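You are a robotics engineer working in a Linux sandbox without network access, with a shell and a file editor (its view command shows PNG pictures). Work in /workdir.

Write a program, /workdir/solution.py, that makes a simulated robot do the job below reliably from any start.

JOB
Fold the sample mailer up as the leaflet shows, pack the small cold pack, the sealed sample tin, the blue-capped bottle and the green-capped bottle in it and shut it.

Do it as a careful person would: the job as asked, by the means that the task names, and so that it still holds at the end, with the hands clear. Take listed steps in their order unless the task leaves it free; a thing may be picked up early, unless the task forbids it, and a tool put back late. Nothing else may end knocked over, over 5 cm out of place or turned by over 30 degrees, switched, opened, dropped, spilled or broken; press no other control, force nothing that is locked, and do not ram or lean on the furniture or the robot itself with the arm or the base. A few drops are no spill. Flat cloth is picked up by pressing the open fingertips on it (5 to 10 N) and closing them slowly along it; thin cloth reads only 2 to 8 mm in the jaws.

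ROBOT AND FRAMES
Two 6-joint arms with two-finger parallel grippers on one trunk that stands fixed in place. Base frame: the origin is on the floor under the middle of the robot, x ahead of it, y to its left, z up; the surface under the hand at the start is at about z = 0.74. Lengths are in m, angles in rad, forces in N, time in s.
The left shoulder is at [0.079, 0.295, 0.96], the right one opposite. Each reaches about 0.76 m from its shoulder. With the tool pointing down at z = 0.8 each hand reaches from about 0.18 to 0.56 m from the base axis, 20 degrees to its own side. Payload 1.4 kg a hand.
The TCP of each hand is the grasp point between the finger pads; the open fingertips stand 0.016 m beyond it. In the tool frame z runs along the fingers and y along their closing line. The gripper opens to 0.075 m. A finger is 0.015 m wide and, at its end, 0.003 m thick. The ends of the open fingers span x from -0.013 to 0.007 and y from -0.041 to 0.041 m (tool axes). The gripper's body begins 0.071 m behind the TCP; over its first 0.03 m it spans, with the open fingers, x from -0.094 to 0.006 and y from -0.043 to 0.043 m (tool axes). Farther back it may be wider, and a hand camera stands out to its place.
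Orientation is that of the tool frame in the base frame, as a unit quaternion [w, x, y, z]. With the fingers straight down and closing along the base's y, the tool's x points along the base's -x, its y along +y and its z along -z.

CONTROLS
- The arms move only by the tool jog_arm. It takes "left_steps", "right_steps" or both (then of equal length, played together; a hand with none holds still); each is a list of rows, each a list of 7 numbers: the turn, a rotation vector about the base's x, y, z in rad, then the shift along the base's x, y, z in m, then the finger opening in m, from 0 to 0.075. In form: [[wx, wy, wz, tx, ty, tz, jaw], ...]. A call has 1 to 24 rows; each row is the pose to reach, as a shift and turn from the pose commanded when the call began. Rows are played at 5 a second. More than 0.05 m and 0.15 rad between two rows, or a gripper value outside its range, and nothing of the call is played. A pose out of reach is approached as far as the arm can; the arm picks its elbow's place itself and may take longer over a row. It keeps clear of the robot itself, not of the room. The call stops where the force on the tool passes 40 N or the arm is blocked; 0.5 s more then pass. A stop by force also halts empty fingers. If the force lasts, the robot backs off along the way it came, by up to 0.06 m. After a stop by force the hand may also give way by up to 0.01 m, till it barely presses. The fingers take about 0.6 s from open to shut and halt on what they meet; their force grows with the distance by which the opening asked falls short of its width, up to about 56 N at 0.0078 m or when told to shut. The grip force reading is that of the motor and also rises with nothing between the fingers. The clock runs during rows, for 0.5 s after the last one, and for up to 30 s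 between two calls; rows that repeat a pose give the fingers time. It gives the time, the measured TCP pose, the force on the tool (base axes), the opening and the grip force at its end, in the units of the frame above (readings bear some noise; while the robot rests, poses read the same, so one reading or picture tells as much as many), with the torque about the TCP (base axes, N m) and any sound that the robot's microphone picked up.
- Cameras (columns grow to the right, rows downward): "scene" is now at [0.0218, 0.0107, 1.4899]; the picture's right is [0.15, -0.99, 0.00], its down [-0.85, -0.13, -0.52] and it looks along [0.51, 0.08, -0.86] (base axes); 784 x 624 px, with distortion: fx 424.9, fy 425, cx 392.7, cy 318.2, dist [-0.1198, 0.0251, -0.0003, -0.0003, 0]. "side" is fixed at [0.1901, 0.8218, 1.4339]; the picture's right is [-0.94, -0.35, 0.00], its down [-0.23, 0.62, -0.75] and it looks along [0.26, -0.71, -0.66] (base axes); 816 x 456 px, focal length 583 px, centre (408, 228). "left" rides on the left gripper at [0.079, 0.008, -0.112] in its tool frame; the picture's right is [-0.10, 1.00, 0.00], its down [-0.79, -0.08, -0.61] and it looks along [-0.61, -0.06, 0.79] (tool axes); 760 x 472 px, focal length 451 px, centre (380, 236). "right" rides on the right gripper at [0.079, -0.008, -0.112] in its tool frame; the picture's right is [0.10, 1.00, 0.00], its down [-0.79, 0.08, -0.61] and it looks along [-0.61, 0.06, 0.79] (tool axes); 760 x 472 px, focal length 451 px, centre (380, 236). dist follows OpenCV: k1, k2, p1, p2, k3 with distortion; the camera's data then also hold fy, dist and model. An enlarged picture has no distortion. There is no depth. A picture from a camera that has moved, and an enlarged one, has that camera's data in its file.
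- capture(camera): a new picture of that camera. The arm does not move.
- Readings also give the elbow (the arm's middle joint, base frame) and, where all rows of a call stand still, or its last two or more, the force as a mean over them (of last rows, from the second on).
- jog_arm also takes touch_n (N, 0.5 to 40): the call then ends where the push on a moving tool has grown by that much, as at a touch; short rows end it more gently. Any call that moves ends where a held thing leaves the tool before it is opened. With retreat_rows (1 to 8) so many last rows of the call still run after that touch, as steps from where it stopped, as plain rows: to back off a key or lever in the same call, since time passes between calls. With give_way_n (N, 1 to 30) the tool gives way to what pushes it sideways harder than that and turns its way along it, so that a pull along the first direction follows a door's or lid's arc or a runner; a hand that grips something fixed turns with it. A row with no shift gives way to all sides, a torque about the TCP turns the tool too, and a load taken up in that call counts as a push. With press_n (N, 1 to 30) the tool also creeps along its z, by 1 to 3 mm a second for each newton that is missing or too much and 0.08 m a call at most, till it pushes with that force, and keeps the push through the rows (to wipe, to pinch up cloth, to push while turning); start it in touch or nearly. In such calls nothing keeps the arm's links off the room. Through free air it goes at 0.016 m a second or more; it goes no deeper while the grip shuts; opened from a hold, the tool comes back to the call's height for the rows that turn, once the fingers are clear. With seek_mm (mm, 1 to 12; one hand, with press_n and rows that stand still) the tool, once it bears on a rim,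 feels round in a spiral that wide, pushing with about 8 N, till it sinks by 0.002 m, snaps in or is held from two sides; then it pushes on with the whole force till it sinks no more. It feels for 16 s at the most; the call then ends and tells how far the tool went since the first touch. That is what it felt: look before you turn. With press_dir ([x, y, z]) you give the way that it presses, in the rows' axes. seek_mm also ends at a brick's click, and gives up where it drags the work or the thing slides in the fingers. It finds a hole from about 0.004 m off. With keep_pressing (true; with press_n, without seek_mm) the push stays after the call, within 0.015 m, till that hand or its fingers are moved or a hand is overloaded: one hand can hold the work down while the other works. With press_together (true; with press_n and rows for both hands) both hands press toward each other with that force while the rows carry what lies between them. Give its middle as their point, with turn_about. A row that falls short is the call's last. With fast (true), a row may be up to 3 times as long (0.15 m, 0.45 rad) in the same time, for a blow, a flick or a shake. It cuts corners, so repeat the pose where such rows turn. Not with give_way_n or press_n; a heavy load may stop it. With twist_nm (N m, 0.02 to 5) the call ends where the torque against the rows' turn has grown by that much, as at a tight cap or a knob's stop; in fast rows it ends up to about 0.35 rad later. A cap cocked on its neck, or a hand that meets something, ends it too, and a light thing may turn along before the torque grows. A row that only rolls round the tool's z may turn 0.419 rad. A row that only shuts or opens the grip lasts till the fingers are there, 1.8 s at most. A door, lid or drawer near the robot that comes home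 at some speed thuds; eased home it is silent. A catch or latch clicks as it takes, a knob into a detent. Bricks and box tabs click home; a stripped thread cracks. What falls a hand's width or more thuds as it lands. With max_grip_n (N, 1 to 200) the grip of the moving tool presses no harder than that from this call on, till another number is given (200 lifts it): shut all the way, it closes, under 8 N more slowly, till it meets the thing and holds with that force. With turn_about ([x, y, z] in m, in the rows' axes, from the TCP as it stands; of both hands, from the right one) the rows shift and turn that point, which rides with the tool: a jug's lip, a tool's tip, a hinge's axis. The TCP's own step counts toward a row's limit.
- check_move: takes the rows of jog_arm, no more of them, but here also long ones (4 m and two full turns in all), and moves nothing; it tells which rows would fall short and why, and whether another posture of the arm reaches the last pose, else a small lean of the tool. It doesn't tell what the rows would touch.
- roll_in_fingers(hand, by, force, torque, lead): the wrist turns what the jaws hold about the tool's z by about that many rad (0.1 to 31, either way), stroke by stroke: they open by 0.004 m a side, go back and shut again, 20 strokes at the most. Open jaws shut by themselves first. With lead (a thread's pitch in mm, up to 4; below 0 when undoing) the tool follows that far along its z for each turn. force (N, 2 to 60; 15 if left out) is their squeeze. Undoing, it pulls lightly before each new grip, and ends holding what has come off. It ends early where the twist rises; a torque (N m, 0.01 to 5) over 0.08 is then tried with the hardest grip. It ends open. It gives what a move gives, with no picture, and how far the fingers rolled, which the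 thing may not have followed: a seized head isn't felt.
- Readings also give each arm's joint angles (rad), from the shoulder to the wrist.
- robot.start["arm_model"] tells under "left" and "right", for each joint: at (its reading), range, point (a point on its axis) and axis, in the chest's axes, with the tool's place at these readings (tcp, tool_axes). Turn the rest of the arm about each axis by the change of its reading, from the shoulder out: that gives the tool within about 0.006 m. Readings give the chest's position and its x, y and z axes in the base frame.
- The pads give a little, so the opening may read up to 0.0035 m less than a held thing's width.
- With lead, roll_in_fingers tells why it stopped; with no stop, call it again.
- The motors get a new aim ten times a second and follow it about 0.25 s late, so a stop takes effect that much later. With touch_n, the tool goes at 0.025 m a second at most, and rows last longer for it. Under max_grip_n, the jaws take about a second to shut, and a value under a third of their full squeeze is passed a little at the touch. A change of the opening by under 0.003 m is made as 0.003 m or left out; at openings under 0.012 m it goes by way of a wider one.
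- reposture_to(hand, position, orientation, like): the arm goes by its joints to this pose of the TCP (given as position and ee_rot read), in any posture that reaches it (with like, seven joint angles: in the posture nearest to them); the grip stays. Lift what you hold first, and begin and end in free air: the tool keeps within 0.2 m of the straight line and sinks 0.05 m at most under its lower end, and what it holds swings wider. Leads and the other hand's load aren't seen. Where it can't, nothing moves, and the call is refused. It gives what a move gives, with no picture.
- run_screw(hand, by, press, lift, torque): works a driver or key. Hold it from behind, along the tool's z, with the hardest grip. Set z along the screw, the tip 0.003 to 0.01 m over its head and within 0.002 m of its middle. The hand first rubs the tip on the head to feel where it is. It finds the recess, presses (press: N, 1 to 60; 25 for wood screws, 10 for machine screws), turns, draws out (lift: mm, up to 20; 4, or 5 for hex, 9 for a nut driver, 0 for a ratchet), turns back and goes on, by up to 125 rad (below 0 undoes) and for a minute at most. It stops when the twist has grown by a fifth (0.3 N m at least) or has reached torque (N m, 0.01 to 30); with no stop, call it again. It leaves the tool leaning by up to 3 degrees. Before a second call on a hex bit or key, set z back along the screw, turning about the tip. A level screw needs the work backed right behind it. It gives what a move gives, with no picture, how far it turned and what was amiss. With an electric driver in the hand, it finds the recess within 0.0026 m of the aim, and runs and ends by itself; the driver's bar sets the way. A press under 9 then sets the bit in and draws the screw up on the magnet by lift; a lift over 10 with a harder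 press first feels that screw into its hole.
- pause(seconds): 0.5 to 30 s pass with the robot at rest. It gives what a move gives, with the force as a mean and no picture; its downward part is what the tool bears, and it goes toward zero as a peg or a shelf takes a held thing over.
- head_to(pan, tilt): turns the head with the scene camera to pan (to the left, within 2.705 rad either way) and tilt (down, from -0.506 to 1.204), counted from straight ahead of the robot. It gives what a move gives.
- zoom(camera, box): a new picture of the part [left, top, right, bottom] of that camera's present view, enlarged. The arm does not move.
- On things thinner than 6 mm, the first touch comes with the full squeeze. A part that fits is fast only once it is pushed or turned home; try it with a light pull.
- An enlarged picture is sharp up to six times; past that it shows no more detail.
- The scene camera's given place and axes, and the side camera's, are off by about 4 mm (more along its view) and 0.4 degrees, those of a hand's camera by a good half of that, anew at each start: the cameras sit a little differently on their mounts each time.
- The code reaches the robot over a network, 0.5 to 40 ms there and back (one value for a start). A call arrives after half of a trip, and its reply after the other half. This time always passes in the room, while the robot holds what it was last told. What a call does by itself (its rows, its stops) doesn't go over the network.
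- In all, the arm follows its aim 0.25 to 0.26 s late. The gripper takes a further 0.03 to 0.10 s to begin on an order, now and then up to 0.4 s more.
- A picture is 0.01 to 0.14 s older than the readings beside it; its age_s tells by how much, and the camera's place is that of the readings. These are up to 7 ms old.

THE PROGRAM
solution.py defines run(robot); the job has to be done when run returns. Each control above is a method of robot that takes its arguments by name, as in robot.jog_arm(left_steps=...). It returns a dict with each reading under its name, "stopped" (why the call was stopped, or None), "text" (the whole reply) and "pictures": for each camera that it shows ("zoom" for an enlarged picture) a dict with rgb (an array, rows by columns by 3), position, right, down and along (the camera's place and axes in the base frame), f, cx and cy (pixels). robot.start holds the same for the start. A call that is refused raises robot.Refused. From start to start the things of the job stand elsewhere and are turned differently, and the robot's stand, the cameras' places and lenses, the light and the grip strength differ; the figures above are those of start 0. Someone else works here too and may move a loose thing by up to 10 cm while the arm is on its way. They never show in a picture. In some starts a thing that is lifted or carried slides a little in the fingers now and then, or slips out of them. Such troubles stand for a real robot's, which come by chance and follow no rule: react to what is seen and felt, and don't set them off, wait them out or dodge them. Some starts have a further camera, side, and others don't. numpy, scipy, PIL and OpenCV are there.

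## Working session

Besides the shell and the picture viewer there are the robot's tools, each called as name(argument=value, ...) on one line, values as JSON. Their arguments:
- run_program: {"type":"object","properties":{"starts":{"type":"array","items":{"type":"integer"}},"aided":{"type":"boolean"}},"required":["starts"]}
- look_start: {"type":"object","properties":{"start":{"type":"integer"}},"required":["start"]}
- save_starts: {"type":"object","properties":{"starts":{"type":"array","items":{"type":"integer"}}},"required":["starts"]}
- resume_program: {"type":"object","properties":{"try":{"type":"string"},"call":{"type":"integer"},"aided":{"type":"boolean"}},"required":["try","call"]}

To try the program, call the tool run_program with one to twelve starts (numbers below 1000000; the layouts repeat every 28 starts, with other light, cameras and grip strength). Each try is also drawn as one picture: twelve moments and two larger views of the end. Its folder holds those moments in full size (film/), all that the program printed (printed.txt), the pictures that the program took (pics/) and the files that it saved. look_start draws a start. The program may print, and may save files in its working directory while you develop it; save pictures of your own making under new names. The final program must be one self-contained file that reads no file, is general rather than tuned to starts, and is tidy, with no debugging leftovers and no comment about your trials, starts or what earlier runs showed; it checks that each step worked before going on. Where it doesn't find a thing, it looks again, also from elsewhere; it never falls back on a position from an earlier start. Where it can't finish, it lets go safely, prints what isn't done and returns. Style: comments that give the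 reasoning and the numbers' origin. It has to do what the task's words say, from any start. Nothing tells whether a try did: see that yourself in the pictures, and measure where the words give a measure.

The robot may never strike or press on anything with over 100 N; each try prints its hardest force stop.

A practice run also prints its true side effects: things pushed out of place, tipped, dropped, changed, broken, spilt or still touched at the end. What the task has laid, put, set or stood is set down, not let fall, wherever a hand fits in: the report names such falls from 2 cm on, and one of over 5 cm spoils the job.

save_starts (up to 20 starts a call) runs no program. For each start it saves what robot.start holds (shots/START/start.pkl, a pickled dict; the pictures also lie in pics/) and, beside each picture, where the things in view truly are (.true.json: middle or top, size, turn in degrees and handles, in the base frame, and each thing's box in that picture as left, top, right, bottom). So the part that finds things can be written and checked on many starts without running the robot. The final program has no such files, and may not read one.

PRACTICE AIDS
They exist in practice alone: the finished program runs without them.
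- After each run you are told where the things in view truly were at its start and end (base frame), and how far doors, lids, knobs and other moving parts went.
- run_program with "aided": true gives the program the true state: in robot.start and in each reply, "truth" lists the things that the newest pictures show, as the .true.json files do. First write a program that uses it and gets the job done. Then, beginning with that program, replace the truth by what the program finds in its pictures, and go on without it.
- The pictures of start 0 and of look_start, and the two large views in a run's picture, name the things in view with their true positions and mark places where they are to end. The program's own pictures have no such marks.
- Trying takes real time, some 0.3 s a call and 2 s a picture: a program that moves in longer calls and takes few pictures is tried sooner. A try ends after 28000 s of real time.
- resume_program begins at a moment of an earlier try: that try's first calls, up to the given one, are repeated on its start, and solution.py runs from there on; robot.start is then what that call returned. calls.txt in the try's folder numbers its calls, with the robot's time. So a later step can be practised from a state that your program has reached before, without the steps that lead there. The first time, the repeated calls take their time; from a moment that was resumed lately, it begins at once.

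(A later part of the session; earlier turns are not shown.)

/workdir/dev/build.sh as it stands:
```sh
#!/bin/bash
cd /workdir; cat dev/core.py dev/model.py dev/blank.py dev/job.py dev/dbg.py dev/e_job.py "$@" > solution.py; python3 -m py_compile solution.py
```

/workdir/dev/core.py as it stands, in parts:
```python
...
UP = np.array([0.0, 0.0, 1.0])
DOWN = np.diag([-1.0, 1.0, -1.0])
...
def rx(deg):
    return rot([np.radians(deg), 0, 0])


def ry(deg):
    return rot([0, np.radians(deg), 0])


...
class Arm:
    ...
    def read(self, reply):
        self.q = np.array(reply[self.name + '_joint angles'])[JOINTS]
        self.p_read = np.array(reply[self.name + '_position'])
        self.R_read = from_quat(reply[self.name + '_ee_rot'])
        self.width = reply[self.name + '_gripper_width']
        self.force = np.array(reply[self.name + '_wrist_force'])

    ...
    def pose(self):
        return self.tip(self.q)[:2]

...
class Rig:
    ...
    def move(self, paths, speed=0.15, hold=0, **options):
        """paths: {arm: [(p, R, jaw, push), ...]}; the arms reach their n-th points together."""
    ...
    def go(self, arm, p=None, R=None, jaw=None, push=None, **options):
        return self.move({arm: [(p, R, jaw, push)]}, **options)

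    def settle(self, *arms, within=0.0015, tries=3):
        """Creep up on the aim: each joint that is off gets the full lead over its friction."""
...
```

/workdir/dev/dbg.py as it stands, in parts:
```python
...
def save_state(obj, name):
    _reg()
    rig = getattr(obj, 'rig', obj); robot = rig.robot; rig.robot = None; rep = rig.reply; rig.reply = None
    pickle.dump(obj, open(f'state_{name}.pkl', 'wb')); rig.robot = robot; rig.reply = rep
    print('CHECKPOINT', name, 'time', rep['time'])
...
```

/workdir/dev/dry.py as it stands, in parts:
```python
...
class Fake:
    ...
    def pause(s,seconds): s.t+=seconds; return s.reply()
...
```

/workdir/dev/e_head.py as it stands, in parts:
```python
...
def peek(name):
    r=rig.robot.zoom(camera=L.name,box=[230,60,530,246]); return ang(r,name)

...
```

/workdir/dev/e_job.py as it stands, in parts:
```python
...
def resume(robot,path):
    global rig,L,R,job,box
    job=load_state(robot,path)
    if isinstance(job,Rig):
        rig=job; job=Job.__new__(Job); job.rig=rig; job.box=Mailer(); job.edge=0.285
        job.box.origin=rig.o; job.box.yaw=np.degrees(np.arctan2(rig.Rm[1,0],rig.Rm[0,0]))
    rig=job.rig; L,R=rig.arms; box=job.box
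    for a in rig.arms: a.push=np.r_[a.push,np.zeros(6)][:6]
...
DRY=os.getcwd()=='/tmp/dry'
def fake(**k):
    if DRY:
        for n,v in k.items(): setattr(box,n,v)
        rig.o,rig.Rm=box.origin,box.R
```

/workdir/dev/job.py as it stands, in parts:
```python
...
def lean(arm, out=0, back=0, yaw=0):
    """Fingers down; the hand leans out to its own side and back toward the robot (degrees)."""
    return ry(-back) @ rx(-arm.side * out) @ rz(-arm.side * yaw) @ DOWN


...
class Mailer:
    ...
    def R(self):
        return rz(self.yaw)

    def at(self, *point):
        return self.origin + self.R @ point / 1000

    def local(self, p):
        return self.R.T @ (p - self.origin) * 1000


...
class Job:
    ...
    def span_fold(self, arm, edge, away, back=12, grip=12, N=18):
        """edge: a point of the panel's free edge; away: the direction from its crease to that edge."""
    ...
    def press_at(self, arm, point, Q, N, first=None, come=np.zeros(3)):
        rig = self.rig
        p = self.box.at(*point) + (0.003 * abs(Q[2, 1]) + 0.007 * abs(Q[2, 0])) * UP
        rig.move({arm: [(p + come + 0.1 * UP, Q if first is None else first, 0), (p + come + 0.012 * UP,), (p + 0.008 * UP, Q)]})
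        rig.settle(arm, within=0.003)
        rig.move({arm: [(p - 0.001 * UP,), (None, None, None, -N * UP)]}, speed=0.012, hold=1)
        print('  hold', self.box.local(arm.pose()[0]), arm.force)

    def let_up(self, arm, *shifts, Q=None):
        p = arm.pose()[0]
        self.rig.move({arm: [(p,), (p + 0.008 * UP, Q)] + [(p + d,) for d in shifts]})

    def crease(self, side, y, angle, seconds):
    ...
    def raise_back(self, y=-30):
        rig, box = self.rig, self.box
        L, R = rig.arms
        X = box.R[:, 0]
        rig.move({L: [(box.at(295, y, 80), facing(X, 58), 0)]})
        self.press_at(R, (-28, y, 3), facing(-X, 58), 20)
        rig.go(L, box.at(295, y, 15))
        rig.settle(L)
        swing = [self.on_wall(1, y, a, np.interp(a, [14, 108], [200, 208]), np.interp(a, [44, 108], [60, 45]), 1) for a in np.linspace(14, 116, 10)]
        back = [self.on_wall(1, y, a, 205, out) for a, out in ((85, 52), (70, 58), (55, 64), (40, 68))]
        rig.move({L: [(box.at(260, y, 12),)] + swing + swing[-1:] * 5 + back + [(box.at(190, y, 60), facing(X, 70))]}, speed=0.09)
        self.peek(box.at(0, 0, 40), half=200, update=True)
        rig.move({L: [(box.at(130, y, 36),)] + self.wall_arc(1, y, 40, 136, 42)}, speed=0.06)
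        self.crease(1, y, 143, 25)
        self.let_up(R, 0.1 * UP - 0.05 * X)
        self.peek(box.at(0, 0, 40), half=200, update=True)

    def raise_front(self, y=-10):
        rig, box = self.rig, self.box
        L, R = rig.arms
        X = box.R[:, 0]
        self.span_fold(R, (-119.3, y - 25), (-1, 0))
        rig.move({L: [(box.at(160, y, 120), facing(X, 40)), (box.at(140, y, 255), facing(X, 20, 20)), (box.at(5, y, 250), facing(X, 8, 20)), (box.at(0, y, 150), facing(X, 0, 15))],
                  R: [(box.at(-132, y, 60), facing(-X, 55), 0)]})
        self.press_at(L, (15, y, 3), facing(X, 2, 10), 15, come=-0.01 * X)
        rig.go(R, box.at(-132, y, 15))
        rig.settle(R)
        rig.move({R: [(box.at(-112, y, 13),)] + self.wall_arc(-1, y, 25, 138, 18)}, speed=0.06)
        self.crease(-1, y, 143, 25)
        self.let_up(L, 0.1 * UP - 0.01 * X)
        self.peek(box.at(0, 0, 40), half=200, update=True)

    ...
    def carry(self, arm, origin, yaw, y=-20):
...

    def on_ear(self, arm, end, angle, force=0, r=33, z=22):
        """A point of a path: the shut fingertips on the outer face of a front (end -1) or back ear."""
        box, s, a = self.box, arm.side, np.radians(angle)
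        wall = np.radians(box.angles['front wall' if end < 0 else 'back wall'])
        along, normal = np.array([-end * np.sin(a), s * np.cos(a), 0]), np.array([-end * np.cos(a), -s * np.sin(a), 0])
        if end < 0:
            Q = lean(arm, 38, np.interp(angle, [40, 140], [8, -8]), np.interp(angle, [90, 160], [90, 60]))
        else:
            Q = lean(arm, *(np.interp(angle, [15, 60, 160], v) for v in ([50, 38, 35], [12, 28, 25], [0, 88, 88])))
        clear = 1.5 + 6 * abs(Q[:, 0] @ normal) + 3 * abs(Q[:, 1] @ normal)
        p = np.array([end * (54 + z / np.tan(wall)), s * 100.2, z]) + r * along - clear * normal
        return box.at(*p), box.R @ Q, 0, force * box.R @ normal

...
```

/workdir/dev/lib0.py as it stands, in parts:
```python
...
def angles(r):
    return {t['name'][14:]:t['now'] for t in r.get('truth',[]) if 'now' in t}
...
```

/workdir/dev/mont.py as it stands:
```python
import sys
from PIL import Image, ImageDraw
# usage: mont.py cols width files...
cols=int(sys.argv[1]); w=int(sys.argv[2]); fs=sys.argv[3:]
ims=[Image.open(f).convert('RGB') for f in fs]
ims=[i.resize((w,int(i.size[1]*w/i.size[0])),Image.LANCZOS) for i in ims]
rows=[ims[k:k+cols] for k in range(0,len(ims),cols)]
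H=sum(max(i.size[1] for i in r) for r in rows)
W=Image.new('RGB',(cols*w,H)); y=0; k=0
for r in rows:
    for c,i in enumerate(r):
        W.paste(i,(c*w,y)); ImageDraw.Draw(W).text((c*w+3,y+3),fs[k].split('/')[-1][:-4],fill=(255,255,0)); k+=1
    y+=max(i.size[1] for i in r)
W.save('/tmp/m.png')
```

resume_program(try="runs/044_start0", call=168, aided=true)

```text
start 0: the program ran to its end; ended at 487 s after 43 calls; force stops 0; side effects: none; picture: runs/045_start0/film.png
truly, at the start (base frame, m): sample mailer middle [0.434, 0.024, 0.741], turned -102.0 degrees; small cold pack middle [0.553, -0.292, 0.749], turned -42.0 degrees; sample mailer inside top [0.438, 0.023, 0.743], turned -102.0 degrees; sealed sample tin middle [0.346, -0.294, 0.751], turned 144.0 degrees; blue-capped bottle middle [0.389, 0.423, 0.753], turned -12.0 degrees; green-capped bottle middle [0.626, 0.329, 0.753], turned -111.0 degrees; sample mailer right front ear middle [0.324, -0.079, 0.741], turned to -0.0 degrees (shut 90.0, open 0.0); sample mailer left front ear middle [0.377, 0.163, 0.741], turned to -0.0 degrees (shut 90.0, open 0.0); sample mailer right outer wall middle [0.405, -0.109, 0.741], turned to -0.0 degrees (shut 90.0, open 0.0); sample mailer right wall top middle [0.397, -0.144, 0.741], turned to 0.0 degrees (shut 90.0, open 0.0); sample mailer right inner wall middle [0.39, -0.179, 0.741], turned to 0.0 degrees (shut 90.0, open 0.0); sample mailer front wall middle [0.35, 0.042, 0.741], turned to 0.0 degrees (shut 90.0, open 0.0); sample mailer left wall top middle [0.47, 0.192, 0.741], turned to 0.0 degrees (shut 90.0, open 0.0); sample mailer left outer wall middle [0.463, 0.157, 0.741], turned to -0.0 degrees (shut 90.0, open 0.0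); sample mailer left inner wall middle [0.478, 0.226, 0.741], turned to 0.0 degrees (shut 90.0, open 0.0); sample mailer right back ear middle [0.49, -0.115, 0.741], turned to 0.0 degrees (shut 90.0, open 0.0)
truly, at the end (base frame, m): sample mailer middle [0.433, 0.005, 0.741], turned -91.0 degrees; small cold pack middle [0.553, -0.292, 0.749], turned -42.0 degrees; sample mailer inside top [0.437, 0.005, 0.743], turned -91.0 degrees; sealed sample tin middle [0.346, -0.294, 0.751], turned 144.0 degrees; blue-capped bottle middle [0.389, 0.423, 0.753], turned -12.0 degrees; green-capped bottle middle [0.626, 0.329, 0.753], turned -111.0 degrees; sample mailer right front ear middle [0.378, -0.117, 0.773], turned to 13.2 degrees (shut 90.0, open 0.0); sample mailer right wall top middle [0.429, -0.166, 0.742], turned to 1.2 degrees (shut 90.0, open 0.0); sample mailer right inner wall middle [0.428, -0.202, 0.742], turned to -0.0 degrees (shut 90.0, open 0.0); sample mailer right outer wall middle [0.43, -0.131, 0.741], turned to 0.0 degrees (shut 90.0, open 0.0); sample mailer left lid wing middle [0.533, 0.115, 0.852], turned to 34.6 degrees (shut 90.0, open 0.0); sample mailer left back ear middle [0.482, 0.101, 0.78], turned to 97.3 degrees (shut 90.0, open 0.0); sample mailer left front ear middle [0.38, 0.13, 0.773], turned to 3.5 degrees (shut 90.0, open 0.0); sample mailer right back ear middle [0.478, -0.09, 0.78], turned to 103.2 degrees (shut 90.0, open 0.0); sample mailer left outer wall middle [0.436, 0.141, 0.742], turned to 0.4 degrees (shut 90.0, open 0.0); sample mailer front wall middle [0.375, 0.007, 0.774], turned to 84.0 degrees (shut 90.0, open 0.0)
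truly, parts that move: sample mailer right front ear turns from 90 (shut) to 0 (open) degrees: -0 at the start, -12.1 to 28.5 on the way, 13.2 at the end; sample mailer left front ear turns from 90 (shut) to 0 (open) degrees: -0 at the start, -12.1 to 3.5 on the way, 3.5 at the end; sample mailer right outer wall turns from 90 (shut) to 0 (open) degrees: -0 at the start, -0.1 to 0.8 on the way, 0 at the end; sample mailer right wall top turns from 90 (shut) to 0 (open) degrees: 0 at the start, 0 to 1.5 on the way, 1.2 at the end; sample mailer right inner wall turns from 90 (shut) to 0 (open) degrees: 0 at the start, -0.1 to 0 on the way, -0 at the end; sample mailer front wall turns from 90 (shut) to 0 (open) degrees: 0 at the start, 0 to 140.8 on the way, 84 at the end; sample mailer left wall top turns from 90 (shut) to 0 (open) degrees: 0 at the start, 0 to 0.8 on the way, 0.6 at the end; sample mailer left outer wall turns from 90 (shut) to 0 (open) degrees: -0 at the start, -1 to 0.4 on the way, 0.4 at the end
  pinch 0.0027
   truth  [0.428, 0.005, 0.741] y0.0 t0 BW=69 FW=84 LBE=-1 LFE=-1 RBE=-1 RFE=-1
CHECKPOINT square time 358.4
  hold [ -3.2378 -37.8597   1.0265] [ 0.8  0.  21.9]
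  ear [58.9827 70.1031 30.9397] [47.0243 70.743  22.    ] [-2.6  1.9  0.5]
   truth  [0.428, 0.005, 0.741] y0.0 t0 BW=57 FW=84 LBE=161 LLW=35 lid=-2 RBE=-1 RFE=-1
   truth  [0.428, 0.005, 0.741] y0.0 t0 BW=64 FW=84 LBE=97 LLW=35 RBE=-1 RFE=-1
  ear [-62.6541  65.9782  25.4854] [-39.4162  71.2459  22.    ] [1.5 0.8 1.1]
   truth  [0.429, 0.004, 0.741] y-1.0 t0 BW=64 FW=114 LBE=97 LFE=2 LWT=1 RBE=-1 RFE=-1 ROW=1
   truth  [0.431, 0.004, 0.741] y-2.0 t0 BW=64 FW=84 LBE=97 LFE=4 RBE=-1 RFE=-1
  hold [-5.4023 39.2521  1.9187] [-0.5  0.5 23.5]
  ear [ 61.8874 -66.5321  32.2342] [ 49.0347 -70.743   22.    ] [-0.3 -1.1 -0.8]
   truth  [0.431, 0.004, 0.741] y-2.0 t0 BW=57 FW=84 LBE=97 LFE=4 lid=-2 RBE=171 RLW=37
   truth  [0.431, 0.004, 0.741] y-2.0 t0 BW=62 FW=84 LBE=97 LFE=4 RBE=103 RLW=37
  ear [ -82.6749 -106.6957   31.6933] [-39.4162 -71.2459  22.    ] [ -2.7 -14.1  13. ]
   truth  [0.432, 0.005, 0.741] y-2.0 t0 BW=62 FW=95 LBE=97 LFE=4 RFE=28 RWT=2
   truth  [0.433, 0.005, 0.741] y-1.0 t0 BW=63 FW=84 LBE=97 LFE=4 RBE=103 RFE=13 RWT=1
CHECKPOINT ears time 486.7
```

```bash
cd /workdir
python3 - <<'E'
s=open('dev/job.py').read()
a=s.index("    def on_ear(self")
new='''    def on_ear(self, arm, end, angle, Q, force=True):
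        """A point of a path: the shut fingertips on the outer face of a front (end -1) or back ear."""
        box, s, a = self.box, arm.side, np.radians(angle)
        r, z = np.interp(angle, [90, 150], [39, 35]), np.interp(angle, [110, 150], [24, 14])
        wall = np.radians(box.angles['front wall' if end < 0 else 'back wall'])
        along, normal = np.array([-end * np.sin(a), s * np.cos(a), 0]), np.array([-end * np.cos(a), -s * np.sin(a), 0])
        clear = 1.5 + 6 * abs(Q[:, 0] @ normal) + 3 * abs(Q[:, 1] @ normal)
        p = np.array([end * (54 + z / np.tan(wall)), s * 100.2, z]) + r * along - clear * normal
        return box.at(*p), box.R @ Q, 0, force * np.clip(angle, 0, 13 + 0.35 * angle) * 1.5 / r * box.R @ normal

    def fold_ear(self, arm, end, angle=160):
        rig, box = self.rig, self.box
        aside = box.R @ [0, 0.05 * arm.side, 0]
        if end > 0:
            Q = lean(arm, 54, 10)
            p = self.on_ear(arm, end, -22, Q)[0]
            rig.move({arm: [(p + aside + 0.05 * UP, box.R @ Q, 0), (p + 0.6 * aside,), (p,)]})
            rig.move({arm: [self.on_ear(arm, end, a, Q) for a in np.linspace(0, 80, 6)]}, speed=0.05, hold=3)
            rig.go(arm, arm.aim[0] + 1.6 * aside + 0.02 * UP)
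            first, turn = 15, lambda a: lean(arm, 36, 27, 88)
            rig.go(arm, R=box.R @ turn(0))
        else:
            first, turn = -22, lambda a: lean(arm, 38, np.interp(a, [40, 140], [20, -8]), np.interp(a, [90, 160], [90, 60]))
        p, Q = self.on_ear(arm, end, first, turn(first))[:2]
        rig.move({arm: [(p + aside + 0.04 * UP, Q, 0), (p + 0.4 * aside,), (p,)]})
        for low, high in ((first + 15, 80), (95, angle)):
            rig.move({arm: [self.on_ear(arm, end, a, turn(a)) for a in np.linspace(low, high, 6)]}, speed=0.05, hold=1)
            print('  ear', box.local(arm.pose()[0]), box.local(arm.aim[0]), arm.force)
            if high == 80:
                rig.settle(arm, within=0.008)
                print('  ear', box.local(arm.pose()[0]), box.local(arm.aim[0]), arm.force)
        self.peek(box.at(0, 100 * arm.side, 30), half=150)
        rig.pause(15)
        arm.bias[:] = 0
        rig.move({arm: [self.on_ear(arm, end, a, turn(a), False) for a in (140, 115, 90, 70)]}, speed=0.08)
        rig.go(arm, arm.aim[0] + 1.2 * aside + 0.04 * UP)

    def straighten(self, arm):
        rig, box, s = self.rig, self.box, arm.side
        X = box.R[:, 0]
        rig.move({arm: [(box.at(-95, 150 * s, 70), box.R @ lean(arm, 35, 20, 90)), (box.at(-90, 60 * s, 42),)]})
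        rig.move({arm: [(box.at(-55, 60 * s, 42), None, None, 2 * X)]}, speed=0.05, hold=2)
        rig.move({arm: [(box.at(-90, 60 * s, 42),), (box.at(-90, 190 * s, 70),), (box.at(0, 200 * s, 70), box.R @ lean(arm, 62, -5)),
                        (box.at(105, 180 * s, 55),), (box.at(100, 70 * s, 35),)]})
        rig.move({arm: [(box.at(58, 70 * s, 35), None, None, -2 * X)]}, speed=0.04, hold=2)
        rig.move({arm: [(box.at(90, 70 * s, 35),), (box.at(90, 190 * s, 70),)]}, speed=0.1)
        self.peek(box.at(0, 50 * s, 30), half=170, update=True)

    def beside(self, arm, y, z, out, jaw=0, push=(0, 0), back=22, x=-8):
        """A point of a path at the arm's own side wall; y, z: where the outer fingertip is."""
        box, s = self.box, arm.side
        Q = box.R @ rx(-s * out) @ ry(-back) @ DOWN
        return box.at(x, s * y, z) - s * jaw / 2 * Q[:, 1], Q, jaw, box.R @ [0, s * push[0], push[1]]

    def swing_side(self, arm):
        rig, box = self.rig, self.box
        rig.move({arm: [self.beside(arm, 252, 60, 55, back=0), self.beside(arm, 252, 15, 55, back=0)]})
        rig.settle(arm)
        path = [self.beside(arm, 229, 13, 55, back=0)]
        for angle in np.linspace(15, 118, 10):
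            a, r = np.radians(angle), np.interp(angle, [15, 70, 118], [122, 113, 100])
            path.append(self.beside(arm, 103.3 + r * np.cos(a), 1.5 + r * np.sin(a), 55, push=(-np.sin(a), np.cos(a)), back=min(22, angle / 2)))
        rig.move({arm: path}, speed=0.08, hold=2)
        self.peek(box.at(0, 100 * arm.side, 50), half=150)
        rig.pause(5)
        rig.move({arm: [self.beside(arm, 110, 105, 60), self.beside(arm, 185, 95, 70), self.beside(arm, 190, 25, 78, 0.075)]}, speed=0.1)
        self.peek(box.at(0, 100 * arm.side, 50), half=150)

    def roll_side(self, arm):
        rig, box = self.rig, self.box
        for part in ([(127, 30, 76, 0.075, (-1, 0)), (106, 38, 72, 0.075, (-3.5, 0))],
                     [(106, 38, 58, 0.071, (-4, -1)), (106, 38, 45, 0.066, (-4, -1.5))],
                     [(106, 38, 20, 0.055, (-3.5, -2)), (106, 36, 0, 0.04, (-3, -3))],
                     [(106, 34, 0, 0.014, (-3, -3))]):
            rig.move({arm: [self.beside(arm, *k) for k in part]}, speed=0.04, hold=1, max_grip_n=200)
            print('  roll', box.local(arm.pose()[0]), box.local(arm.aim[0]), arm.width, arm.force)
            self.peek(box.at(0, 100 * arm.side, 50), half=130)
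        arm.jaw = 0
        rig.go(arm, push=arm.push, hold=5)
        print('  squeezed', arm.width)
        self.peek(box.at(0, 100 * arm.side, 50), half=130)
        rig.move({arm: [(None, None, 0.03), (None,), (None,), (arm.aim[0] - 0.08 * arm.aim[1][:, 2],)]})
        self.peek(box.at(0, 100 * arm.side, 50), half=130, update=True)
'''
s=s[:a]+new
s=s.replace("self.crease(1, y, 143, 25)","self.crease(1, y, 151, 25)").replace("self.crease(-1, y, 143, 25)","self.crease(-1, y, 147, 25)")
open('dev/job.py','w').write(s)
E
cat > dev/x.py <<'E'
@guard
def run(robot):
    resume(robot,'/workdir/runs/034_start0/state_spans.pkl')
    job.raise_back()
    job.raise_front()
    rig.move({R:[(box.at(-140,-10,80),),([0.33,-0.33,0.9],lean(R,0,20))]})
    job.carry(L,np.array([0.43,0,0.74]),0); fake()
    job.peek(box.at(0,0,40),half=200,update=True)
    rig.go(L,box.at(-20,200,120),lean(L,35,10,30))
    save_state(job,'square')
    for a,b in ((R,L),(L,R)):
        job.press_at(b,(0,35*b.side,3),lean(b,35,0,90),20,come=np.array([0,0.03*b.side,0]))
        job.fold_ear(a,1); job.fold_ear(a,-1)
        job.peek(box.at(0,0,40),half=200,update=True)
        if a is R: job.let_up(b,[0,0.05*b.side,0.12],[0,0.16*b.side,0.12]); rig.go(a,box.at(0,-120,130))
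    job.straighten(L)
    save_state(job,'ears')
    if not DRY and min(box.angles['left front ear'],box.angles['left back ear'])<75: return
    rig.go(L,box.at(0,230,90),lean(L,20,10))
    job.span_fold(L,(0,238),(0,1))
    job.swing_side(L)
    save_state(job,'swung')
    job.roll_side(L)
    save_state(job,'rolled')
E
dev/build.sh dev/x.py; ANG=80 python3 dev/dry.py | grep -v "wall\|truth\|ear\|hold\|roll" | tail -20
```

```text
  span 0.06  DRY call 25: gap (24, 'finger', 'wrist') beam 105 miss 0.000 [621, 542]
  top 0.06
  DRY call 26: gap (24, 'finger', 'wrist') beam 123 miss 0.000 [546, 294]
  DRY call 38: gap (9, 'wrist', 'body') beam 92 miss 0.000 [797, 627]
  DRY call 39: gap (11, 'wrist', 'body') beam 92 miss 0.000 [628, 594]
  DRY call 40: gap (10, 'wrist', 'body') beam 92 miss 0.000 [628, 598]
  pinch 0.06
  miss left 0.012 [0.14 1.62 0.26 1.18 0.51 0.26]
  miss left 0.02 [-0.09  1.63  0.09  1.48  0.52 -0.18]
  span 0.06  top 0.06
  squeezed 0.06
dry time 365 calls 126
```

```bash
cd /workdir; python3 - <<'E'
s=open('dev/job.py').read()
old=s[s.index("        rig.move({arm: [(box.at(-90, 60 * s, 42),), (box.at(-90, 190"):s.index("        self.peek(box.at(0, 50 * s, 30)")]
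new='''        rig.move({arm: [(box.at(-90, 60 * s, 42),), (box.at(-90, 190 * s, 70),), (box.at(0, 190 * s, 60), box.R @ lean(arm, 63, 12)),
                        (box.at(82, 170 * s, 40),), (box.at(82, 86 * s, 28),)]})
        rig.move({arm: [(box.at(58, 86 * s, 28), None, None, -3 * X)]}, speed=0.04, hold=2)
        rig.move({arm: [(box.at(75, 86 * s, 28),), (box.at(75, 190 * s, 60),)]}, speed=0.1)
'''
s=s.replace(old,new)
open('dev/job.py','w').write(s)
E
dev/build.sh dev/x.py; ANG=80 python3 dev/dry.py | grep  "miss [lr]\|Error\|dry" | tail -20
```

```text
dry time 362 calls 126
```

resume_program(try="runs/034_start0", call=125, aided=true)

```text
start 0: the program ran to its end; ended at 622 s after 161 calls; force stops 0; side effects: ml box is still touched; picture: runs/046_start0/film.png
truly, at the start (base frame, m): sample mailer middle [0.434, 0.024, 0.741], turned -102.0 degrees; small cold pack middle [0.553, -0.292, 0.749], turned -42.0 degrees; sample mailer inside top [0.438, 0.023, 0.743], turned -102.0 degrees; sealed sample tin middle [0.346, -0.294, 0.751], turned 144.0 degrees; blue-capped bottle middle [0.389, 0.423, 0.753], turned -12.0 degrees; green-capped bottle middle [0.626, 0.329, 0.753], turned -111.0 degrees; sample mailer right front ear middle [0.324, -0.079, 0.741], turned to -0.0 degrees (shut 90.0, open 0.0); sample mailer left front ear middle [0.377, 0.163, 0.741], turned to -0.0 degrees (shut 90.0, open 0.0); sample mailer right outer wall middle [0.405, -0.109, 0.741], turned to -0.0 degrees (shut 90.0, open 0.0); sample mailer right wall top middle [0.397, -0.144, 0.741], turned to 0.0 degrees (shut 90.0, open 0.0); sample mailer right inner wall middle [0.39, -0.179, 0.741], turned to 0.0 degrees (shut 90.0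, open 0.0); sample mailer front wall middle [0.35, 0.042, 0.741], turned to 0.0 degrees (shut 90.0, open 0.0); sample mailer left wall top middle [0.47, 0.192, 0.741], turned to 0.0 degrees (shut 90.0, open 0.0); sample mailer left outer wall middle [0.463, 0.157, 0.741], turned to -0.0 degrees (shut 90.0, open 0.0); sample mailer left inner wall middle [0.478, 0.226, 0.741], turned to 0.0 degrees (shut 90.0, open 0.0); sample mailer right back ear middle [0.49, -0.115, 0.741], turned to 0.0 degrees (shut 90.0, open 0.0)
truly, at the end (base frame, m): sample mailer middle [0.427, 0.002, 0.741], turned -90.0 degrees; small cold pack middle [0.553, -0.292, 0.749], turned -42.0 degrees; sample mailer inside top [0.431, 0.002, 0.743], turned -90.0 degrees; sealed sample tin middle [0.346, -0.294, 0.751], turned 144.0 degrees; blue-capped bottle middle [0.389, 0.423, 0.753], turned -12.0 degrees; green-capped bottle middle [0.626, 0.329, 0.753], turned -111.0 degrees; sample mailer right front ear middle [0.394, -0.093, 0.774], turned to 103.2 degrees (shut 90.0, open 0.0); sample mailer left inner wall middle [0.426, 0.125, 0.822], turned to 69.6 degrees (shut 90.0, open 0.0); sample mailer right back ear middle [0.472, -0.093, 0.779], turned to 103.2 degrees (shut 90.0, open 0.0); sample mailer front wall middle [0.37, 0.002, 0.774], turned to 85.8 degrees (shut 90.0, open 0.0); sample mailer back wall middle [0.494, 0.002, 0.771], turned to 66.4 degrees (shut 90.0, open 0.0); sample mailer left front ear middle [0.394, 0.101, 0.774], turned to 91.5 degrees (shut 90.0, open 0.0); sample mailer right outer wall middle [0.427, -0.134, 0.742], turned to 0.5 degrees (shut 90.0, open 0.0); sample mailer left wall top middle [0.426, 0.147, 0.796], turned to 13.3 degrees (shut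 90.0, open 0.0); sample mailer left outer wall middle [0.426, 0.125, 0.767], turned to 51.9 degrees (shut 90.0, open 0.0); sample mailer left back ear middle [0.471, 0.102, 0.78], turned to 87.9 degrees (shut 90.0, open 0.0)
truly, parts that move: sample mailer right front ear turns from 90 (shut) to 0 (open) degrees: -0 at the start, -23.5 to 172 on the way, 103.2 at the end; sample mailer left front ear turns from 90 (shut) to 0 (open) degrees: -0 at the start, -23.5 to 172 on the way, 91.5 at the end; sample mailer right outer wall turns from 90 (shut) to 0 (open) degrees: -0 at the start, -0 to 0.8 on the way, 0.5 at the end; sample mailer right wall top turns from 90 (shut) to 0 (open) degrees: 0 at the start, 0 to 0.2 on the way, 0.1 at the end; sample mailer right inner wall turns from 90 (shut) to 0 (open) degrees: 0 at the start, -0.1 to 0 on the way, 0 at the end; sample mailer front wall turns from 90 (shut) to 0 (open) degrees: 0 at the start, 0 to 144.9 on the way, 85.8 at the end; sample mailer left wall top turns from 90 (shut) to 0 (open) degrees: 0 at the start, -0.7 to 32.7 on the way, 13.3 at the end; sample mailer left outer wall turns from 90 (shut) to 0 (open) degrees: -0 at the start, -1 to 91.4 on the way, 51.9 at the end
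0.0756   23.4252] [ -18.2018 -113.4453   24.    ] [-3.4 -2.  -0.7]
  ear [-42.3677 -58.2105  15.1953] [-37.2374 -69.3665  14.    ] [3.4 0.5 1.3]
   truth  [0.43, 0.001, 0.741] y0.0 t0 BW=70 FW=82 LBE=-15 LFE=-10 RBE=104 RFE=172
   truth  [0.43, 0.001, 0.741] y0.0 t0 BW=70 FW=80 LBE=-15 LFE=-10 RBE=103 RFE=103
  hold [ -2.6079 -39.0113   2.435 ] [-0.8 -0.3 21.3]
  ear [ 22.7556 109.6709  24.3359] [ 25.6038 113.9398  24.    ] [ 2.   0.1 -0.9]
  ear [ 22.7556 109.6709  24.3359] [ 25.6038 113.9398  24.    ] [ 2.   0.1 -0.9]
  ear [54.4658 63.8962 24.4326] [43.0757 68.7946 14.    ] [-3.3  1.7  1.9]
   truth  [0.429, 0.002, 0.741] y-1.0 t0 BW=66 FW=80 LBE=172 lid=-1 RBE=103 RFE=103
  ear [-27.9187 115.2305  19.9367] [-21.0089 113.4453  24.    ] [-1.9  2.9  0.3]
  ear [-23.8214 113.6941  22.4467] [-21.0089 113.4453  24.    ] [-1.4  1.3 -2.7]
  ear [-47.6557  66.2131  16.5563] [-38.8749  69.3665  14.    ] [0.9 0.4 2.1]
   truth  [0.429, 0.002, 0.741] y-1.0 t0 BW=67 FW=77 LBE=104 LFE=172 RBE=103 RFE=103
   truth  [0.429, 0.002, 0.741] y-1.0 t0 BW=67 FW=74 LBE=104 LFE=104 RBE=103 RFE=103
   truth  [0.426, 0.002, 0.741] y0.0 t0 BW=76 FW=87 LBE=103 RBE=103 RFE=103
CHECKPOINT ears time 525.9
  span 0.0702  top 0.0119
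  span 0.068  top 0.0497
  span 0.0689  top 0.0586
   truth  [0.426, 0.002, 0.741] y0.0 t0 BW=66 FW=87 LBE=104 LFE=103 LIW=53 LOW=91 LWT=15 RBE=103 RFE=103
   truth  [0.426, 0.002, 0.741] y0.0 t0 BW=66 FW=86 LBE=104 LFE=103 LIW=28 LOW=50 LWT=4 RBE=103 RFE=103
CHECKPOINT swung time 608.4
  roll [-12.8884  92.2933  72.4427] [-8.     94.4119 73.6646] 0.0751 [ 1.2  3.5 -2.6]
   truth  [0.426, 0.002, 0.741] y0.0 t0 BW=66 FW=86 LBE=104 LFE=104 LIW=29 LOW=91 LWT=4 RBE=103 RFE=103
  roll [-10.9188  79.6216  62.0275] [-8.     82.6655 61.3345] 0.0662 [-0.4  3.  -0.5]
   truth  [0.426, 0.002, 0.741] y0.0 t0 BW=66 FW=86 LBE=104 LFE=112 LIW=56 LOW=91 LWT=16 RBE=103 RFE=103
  roll [-10.6651  79.8417  47.0449] [-8. 86. 36.] 0.0432 [-3.4  5.4  7.8]
   truth  [0.427, 0.002, 0.741] y0.0 t0 BW=66 FW=86 LBE=99 LFE=110 LIW=117 LOW=91 LWT=5 RBE=103 RFE=103
  roll [-10.7188  91.3573  43.5482] [-8. 99. 34.] 0.0197 [1.8 0.1 6.4]
   truth  [0.427, 0.002, 0.741] y0.0 t0 BW=66 FW=86 LBE=90 LFE=92 LIW=127 LOW=90 LWT=26 RBE=103 RFE=103
  squeezed 0.0181
   truth  [0.427, 0.002, 0.741] y0.0 t0 BW=66 FW=86 LBE=90 LFE=92 LIW=123 LOW=90 LWT=33 RBE=103 RFE=103
   truth  [0.427, 0.002, 0.741] y0.0 t0 BW=66 FW=86 LBE=88 LFE=92 LIW=70 LOW=52 LWT=13 RBE=103 RFE=103
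CHECKPOINT rolled time 622.0
```

```bash
cd /workdir; head -24 runs/046_start0/printed.txt | cut -c1-150; ls runs/046_start0/pics/*.png | tail -9; python3 dev/mont.py 3 480 $(ls runs/046_start0/pics/*.png | tail -9)
```

```text
  hold [-31.0329 -30.7549   0.1556] [-1.  -1.2 21.6]
   truth  [0.374, -0.045, 0.741] y91.0 t0 BW=45 FW=12 lid=1 RFE=-1 RLW=1 TF=27
  wall 138 57 0 [-4.2  5.5  2.9]
  wall 144 56 0 [-3.1  5.7  8. ]
  wall 146 57 1.7 [-1.5  5.8  7.9]
  wall 147 57 3.1 [-2.2  6.2  9.4]
  wall 149 57 4.0 [-1.3  6.7  9.8]
  wall 149 57 4.6 [0.5 5.2 9.6]
   truth  [0.374, -0.045, 0.741] y91.0 t0 BW=147 FW=12 LBE=-28 lid=-3 RBE=-28 RFE=-1 RLW=1 TF=23
   truth  [0.374, -0.046, 0.741] y91.0 t0 BW=88 FW=14 LBE=-16 RBE=-16 RFE=-1 RLW=1 TF=22
  span 0.0653  top 0.0591
  hold [17.8607 -7.1347  2.7537] [-0.9  2.5 16.1]
  wall 136 50 0 [-2.2 -5.2  5. ]
  wall 141 49 0 [-2.3 -6.6  8.9]
  wall 143 49 1.3 [-0.9 -6.3  9.4]
  wall 143 48 2.2 [ 0.2 -4.9  9.3]
  wall 144 48 3.0 [-0.8 -5.1 10. ]
  wall 144 48 3.7 [-0.9 -4.9 10.6]
   truth  [0.374, -0.047, 0.741] y91.0 t0 BW=70 FW=144 LBE=-16 LFE=-20 lid=-2 RBE=-16 RFE=-20
   truth  [0.374, -0.046, 0.741] y91.0 t0 BW=70 FW=86 LFE=-10 lid=-2 RBE=-16 RFE=-10 TF=22
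  pinch 0.0027
   truth  [0.429, 0.001, 0.741] y-1.0 t0 BW=72 FW=86 LBE=-15 LFE=-10 lid=-1 RFE=-10 TF=22
CHECKPOINT square time 363.9
  hold [-7.1363 39.5381  2.469 ] [-1.7  1.4 22.8]
runs/046_start0/pics/285_zoom.png
runs/046_start0/pics/321_zoom.png
runs/046_start0/pics/324_zoom.png
runs/046_start0/pics/326_zoom.png
runs/046_start0/pics/328_zoom.png
runs/046_start0/pics/330_zoom.png
runs/046_start0/pics/332_zoom.png
runs/046_start0/pics/334_zoom.png
runs/046_start0/pics/336_zoom.png
```

View /tmp/m.png

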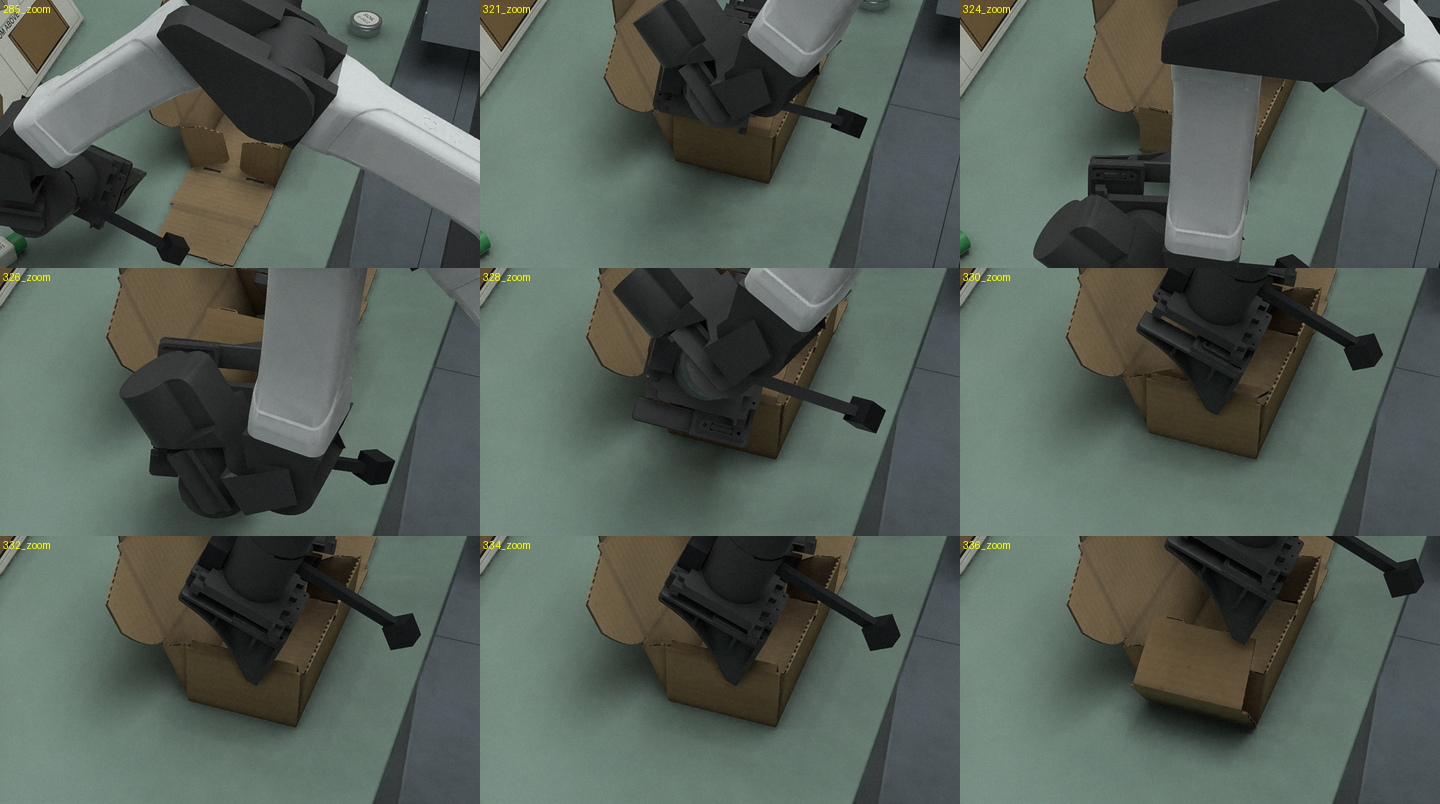

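```bash
cd /workdir
grep -n "363.9\|525.9\|608.4" runs/046_start0/calls.txt
python3 - <<'E'
s=open('dev/job.py').read()
s=s.replace("def fold_ear(self, arm, end, angle=160)","def fold_ear(self, arm, end, angle=134)")
s=s.replace("for a in (140, 115, 90, 70)]","for a in (115, 90, 65)]")
s=s.replace("r, z = np.interp(angle, [90, 150], [39, 35]), np.interp(angle, [110, 150], [24, 14])","r, z = np.interp(angle, [90, 150], [39, 35]), np.interp(angle, [100, 135], [24, 16])")
s=s.replace("""        rig.move({arm: [(box.at(58, 86 * s, 28), None, None, -3 * X)]}, speed=0.04, hold=2)
""","""        rig.move({arm: [(box.at(56, 86 * s, 30), None, None, -5 * X)]}, speed=0.04, hold=2)
        print('  nudge', box.local(arm.pose()[0]), arm.force)
        self.peek(box.at(0, 50 * s, 30), half=170)
""")
old=s[s.index("        for part in ([(127, 30"):s.index("            rig.move({arm: [self.beside(arm, *k) for k in part]}")]
new='''        for part in ([(127, 30, 76, 0.075, (-1, 0)), (107, 38, 72, 0.075, (-2.5, 0))],
                     [(107, 38, 52, 0.058, (-3, -1)), (107, 38, 35, 0.046, (-3, -2.5))],
                     [(107, 37, 22, 0.039, (-2.5, -3))], [(107, 36, 10, 0.033, (-2, -3))],
                     [(106, 32, 0, 0.014, (-2, -3))]):
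'''
s=s.replace(old,new)
open('dev/job.py','w').write(s)
E
cat > dev/x.py <<'E'
@guard
def run(robot):
    resume(robot,'/workdir/runs/046_start0/state_square.pkl')
    for a,b in ((L,R),):
        job.press_at(b,(0,35*b.side,3),lean(b,35,0,90),20,come=np.array([0,0.03*b.side,0]))
        job.fold_ear(a,1); job.fold_ear(a,-1)
    rig.go(L,box.at(0,230,90),lean(L,20,10))
    job.span_fold(L,(-15,238),(0,1),back=15)
    job.peek(box.at(0,100,40),half=150,update=True)
    job.swing_side(L)
    rig.go(L,box.at(-60,240,90),None,0)
    job.straighten(L)
    rig.move({L:[job.beside(L,230,60,70),job.beside(L,190,25,78,0.075)]})
    save_state(job,'swung')
    job.roll_side(L)
    save_state(job,'rolled')
E
dev/build.sh dev/x.py; ANG=80 python3 dev/dry.py | grep  "miss [lr]\|Error\|dry\|DRY" | tail -20
```

```text
182:182 363.9 s jog_arm
237:237 525.9 s jog_arm
238:238 525.9 s zoom
273:273 608.4 s jog_arm
274:274 608.4 s zoom
dry time 144 calls 53
```

resume_program(try="runs/046_start0", call=182, aided=true)

```text
start 0: the program ran to its end; ended at 532 s after 73 calls; force stops 0; side effects: ml box is still touched; ml box flap is still touched; picture: runs/047_start0/film.png
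truly, at the start (base frame, m): sample mailer middle [0.434, 0.024, 0.741], turned -102.0 degrees; small cold pack middle [0.553, -0.292, 0.749], turned -42.0 degrees; sample mailer inside top [0.438, 0.023, 0.743], turned -102.0 degrees; sealed sample tin middle [0.346, -0.294, 0.751], turned 144.0 degrees; blue-capped bottle middle [0.389, 0.423, 0.753], turned -12.0 degrees; green-capped bottle middle [0.626, 0.329, 0.753], turned -111.0 degrees; sample mailer right front ear middle [0.324, -0.079, 0.741], turned to -0.0 degrees (shut 90.0, open 0.0); sample mailer left front ear middle [0.377, 0.163, 0.741], turned to -0.0 degrees (shut 90.0, open 0.0); sample mailer right outer wall middle [0.405, -0.109, 0.741], turned to -0.0 degrees (shut 90.0, open 0.0); sample mailer right wall top middle [0.397, -0.144, 0.741], turned to 0.0 degrees (shut 90.0, open 0.0); sample mailer right inner wall middle [0.39, -0.179, 0.741], turned to 0.0 degrees (shut 90.0, open 0.0); sample mailer front wall middle [0.35, 0.042, 0.741], turned to 0.0 degrees (shut 90.0, open 0.0); sample mailer left wall top middle [0.47, 0.192, 0.741], turned to 0.0 degrees (shut 90.0, open 0.0); sample mailer left outer wall middle [0.463, 0.157, 0.741], turned to -0.0 degrees (shut 90.0, open 0.0); sample mailer left inner wall middle [0.478, 0.226, 0.741], turned to 0.0 degrees (shut 90.0, open 0.0); sample mailer right back ear middle [0.49, -0.115, 0.741], turned to 0.0 degrees (shut 90.0, open 0.0)
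truly, at the end (base frame, m): sample mailer middle [0.425, 0.0, 0.741], turned -88.0 degrees; small cold pack middle [0.553, -0.292, 0.749], turned -42.0 degrees; sample mailer inside top [0.429, 0.001, 0.743], turned -88.0 degrees; sealed sample tin middle [0.346, -0.294, 0.751], turned 144.0 degrees; blue-capped bottle middle [0.389, 0.423, 0.753], turned -12.0 degrees; green-capped bottle middle [0.626, 0.329, 0.753], turned -111.0 degrees; sample mailer front wall middle [0.367, -0.002, 0.774], turned to 83.0 degrees (shut 90.0, open 0.0); sample mailer back wall middle [0.486, 0.003, 0.773], turned to 77.2 degrees (shut 90.0, open 0.0); sample mailer left front ear middle [0.386, 0.101, 0.775], turned to 85.3 degrees (shut 90.0, open 0.0); sample mailer right outer wall middle [0.43, -0.135, 0.742], turned to 0.2 degrees (shut 90.0, open 0.0); sample mailer right front ear middle [0.368, -0.125, 0.772], turned to -10.2 degrees (shut 90.0, open 0.0); sample mailer right back ear middle [0.497, -0.12, 0.77], turned to -15.4 degrees (shut 90.0, open 0.0); sample mailer left back ear middle [0.458, 0.103, 0.777], turned to 87.1 degrees (shut 90.0, open 0.0); sample mailer left lid wing middle [0.501, 0.12, 0.856], turned to 0.2 degrees (shut 90.0, open 0.0); sample mailer right wall top middle [0.432, -0.171, 0.742], turned to -0.0 degrees (shut 90.0, open 0.0); sample mailer left outer wall middle [0.419, 0.136, 0.742], turned to 0.1 degrees (shut 90.0, open 0.0)
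truly, parts that move: sample mailer right front ear turns from 90 (shut) to 0 (open) degrees: -0 at the start, -23.5 to -0 on the way, -10.2 at the end; sample mailer left front ear turns from 90 (shut) to 0 (open) degrees: -0 at the start, -23.5 to 143 on the way, 85.3 at the end; sample mailer right outer wall turns from 90 (shut) to 0 (open) degrees: -0 at the start, -0 to 0.6 on the way, 0.2 at the end; sample mailer right wall top turns from 90 (shut) to 0 (open) degrees: 0 at the start, 0 to 0.1 on the way, -0 at the end; sample mailer right inner wall turns from 90 (shut) to 0 (open) degrees: 0 at the start, -0.1 to 0 on the way, -0.1 at the end; sample mailer front wall turns from 90 (shut) to 0 (open) degrees: 0 at the start, 0 to 144.9 on the way, 83 at the end; sample mailer left wall top turns from 90 (shut) to 0 (open) degrees: 0 at the start, -1.7 to 1.1 on the way, -1.1 at the end; sample mailer left outer wall turns from 90 (shut) to 0 (open) degrees: -0 at the start, -1 to 0.2 on the way, 0.1 at the end
  hold [ -4.4333 -37.2668   2.4844] [-2.  -0.6 21.4]
  ear [ 23.1964 109.5194  24.5087] [ 24.4804 113.9398  24.    ] [ 2.1  1.1 -1.5]
  ear [ 23.1964 109.5194  24.5087] [ 24.4804 113.9398  24.    ] [ 2.1  1.1 -1.5]
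  ear [35.4217 71.3087 24.3715] [29.1908 79.3339 16.2286] [-1.5  2.2  0.6]
   truth  [0.429, 0.001, 0.741] y-1.0 t0 BW=76 FW=86 LBE=144 LFE=-10 RBE=-16 RFE=-10
  ear [-21.228  113.2588  23.4066] [-18.2018 113.4453  24.    ] [-2.5  2.8  0.7]
  ear [-21.228  113.2588  23.4066] [-18.2018 113.4453  24.    ] [-2.5  2.8  0.7]
  ear [-35.5663  75.2233  16.9658] [-25.1747  79.1573  16.2286] [-1.5  1.2  0.3]
   truth  [0.429, 0.001, 0.741] y-1.0 t0 BW=76 FW=84 LBE=87 LFE=142 RBE=-16 RFE=-10
  span 0.0729  top 0.0362
  span 0.0672  top 0.0583
   truth  [0.429, 0.001, 0.741] y-1.0 t0 BW=72 FW=81 LBE=87 LFE=85 LIW=12 LWT=-1 RBE=-16 RFE=-10
   truth  [0.429, 0.001, 0.741] y-1.0 t0 BW=72 FW=81 LBE=87 LFE=85 RBE=-16 RFE=-10
   truth  [0.43, 0.001, 0.741] y-1.0 t0 BW=72 FW=81 LBE=87 LFE=85 LIW=15 LWT=-1 RBE=-15 RFE=-10
  nudge [57.3936 87.2265 26.934 ] [ 7.9  2.1 -2.5]
   truth  [0.425, 0.0, 0.741] y2.0 t0 BW=81 FW=86 LBE=87 LFE=85 LWT=-1 RBE=-15 RFE=-10
   truth  [0.425, 0.0, 0.741] y2.0 t0 BW=77 FW=86 LBE=87 LIW=15 LWT=-1 RBE=-15 RFE=-10
CHECKPOINT swung time 518.9
  roll [-12.4086  90.8663  76.4212] [-8.     95.4119 73.6646] 0.0745 [ 0.9  0.  -1.8]
   truth  [0.425, 0.0, 0.741] y2.0 t0 BW=77 FW=85 LBE=87 LFE=90 LWT=-1 RBE=-15 RFE=-10
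  roll [-16.0777  81.0843  49.9853] [-8.     88.1595 51.1923] 0.0456 [-0.8 -0.2 -2.3]
   truth  [0.425, 0.0, 0.741] y2.0 t0 BW=77 FW=84 LBE=87 LFE=92 LWT=-1 RBE=-15 RFE=-10
  roll [-16.1522  81.7798  40.4109] [-8.     88.9199 44.3048] 0.0386 [-2.7  1.7  1.2]
   truth  [0.425, 0.0, 0.741] y2.0 t0 BW=77 FW=84 LBE=87 LFE=92 LWT=-1 RBE=-15 RFE=-10
  roll [-15.5043  84.349   34.1325] [-8.     90.7507 38.8652] 0.0327 [-2.5  1.9  1.2]
   truth  [0.425, 0.0, 0.741] y2.0 t0 BW=77 FW=83 LBE=87 LFE=90 LWT=-1 RBE=-15 RFE=-10
  roll [-13.2742  90.5513  27.3421] [-8. 99. 32.] 0.0135 [-1.7  1.6  0. ]
   truth  [0.425, 0.0, 0.741] y2.0 t0 BW=77 FW=83 LBE=87 LFE=94 LIW=14 LWT=-1 RBE=-15 RFE=-10
  squeezed 0.0019
   truth  [0.425, 0.0, 0.741] y2.0 t0 BW=77 FW=83 LBE=87 LFE=92 LIW=14 LWT=-1 RBE=-15 RFE=-10
   truth  [0.425, 0.0, 0.741] y2.0 t0 BW=77 FW=83 LBE=87 LFE=85 RBE=-15 RFE=-10
CHECKPOINT rolled time 532.1
```

```bash
cd /workdir; ls runs/046_start0/pics/*.png | head -6; ls runs/044_start0/film; python3 dev/mont.py 2 700 $(ls runs/046_start0/pics/*.png | head -5 | tail -3) runs/044_start0/film/09*
```

```text
runs/046_start0/pics/158_zoom.png
runs/046_start0/pics/172_zoom.png
runs/046_start0/pics/181_zoom.png
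runs/046_start0/pics/186_zoom.png
runs/046_start0/pics/209_zoom.png
runs/046_start0/pics/214_zoom.png
00_205s.png
01_217s.png
02_217s.png
03_230s.png
04_263s.png
05_263s.png
06_282s.png
07_282s.png
08_298s.png
09_333s.png
10_333s.png
11_338s.png
```

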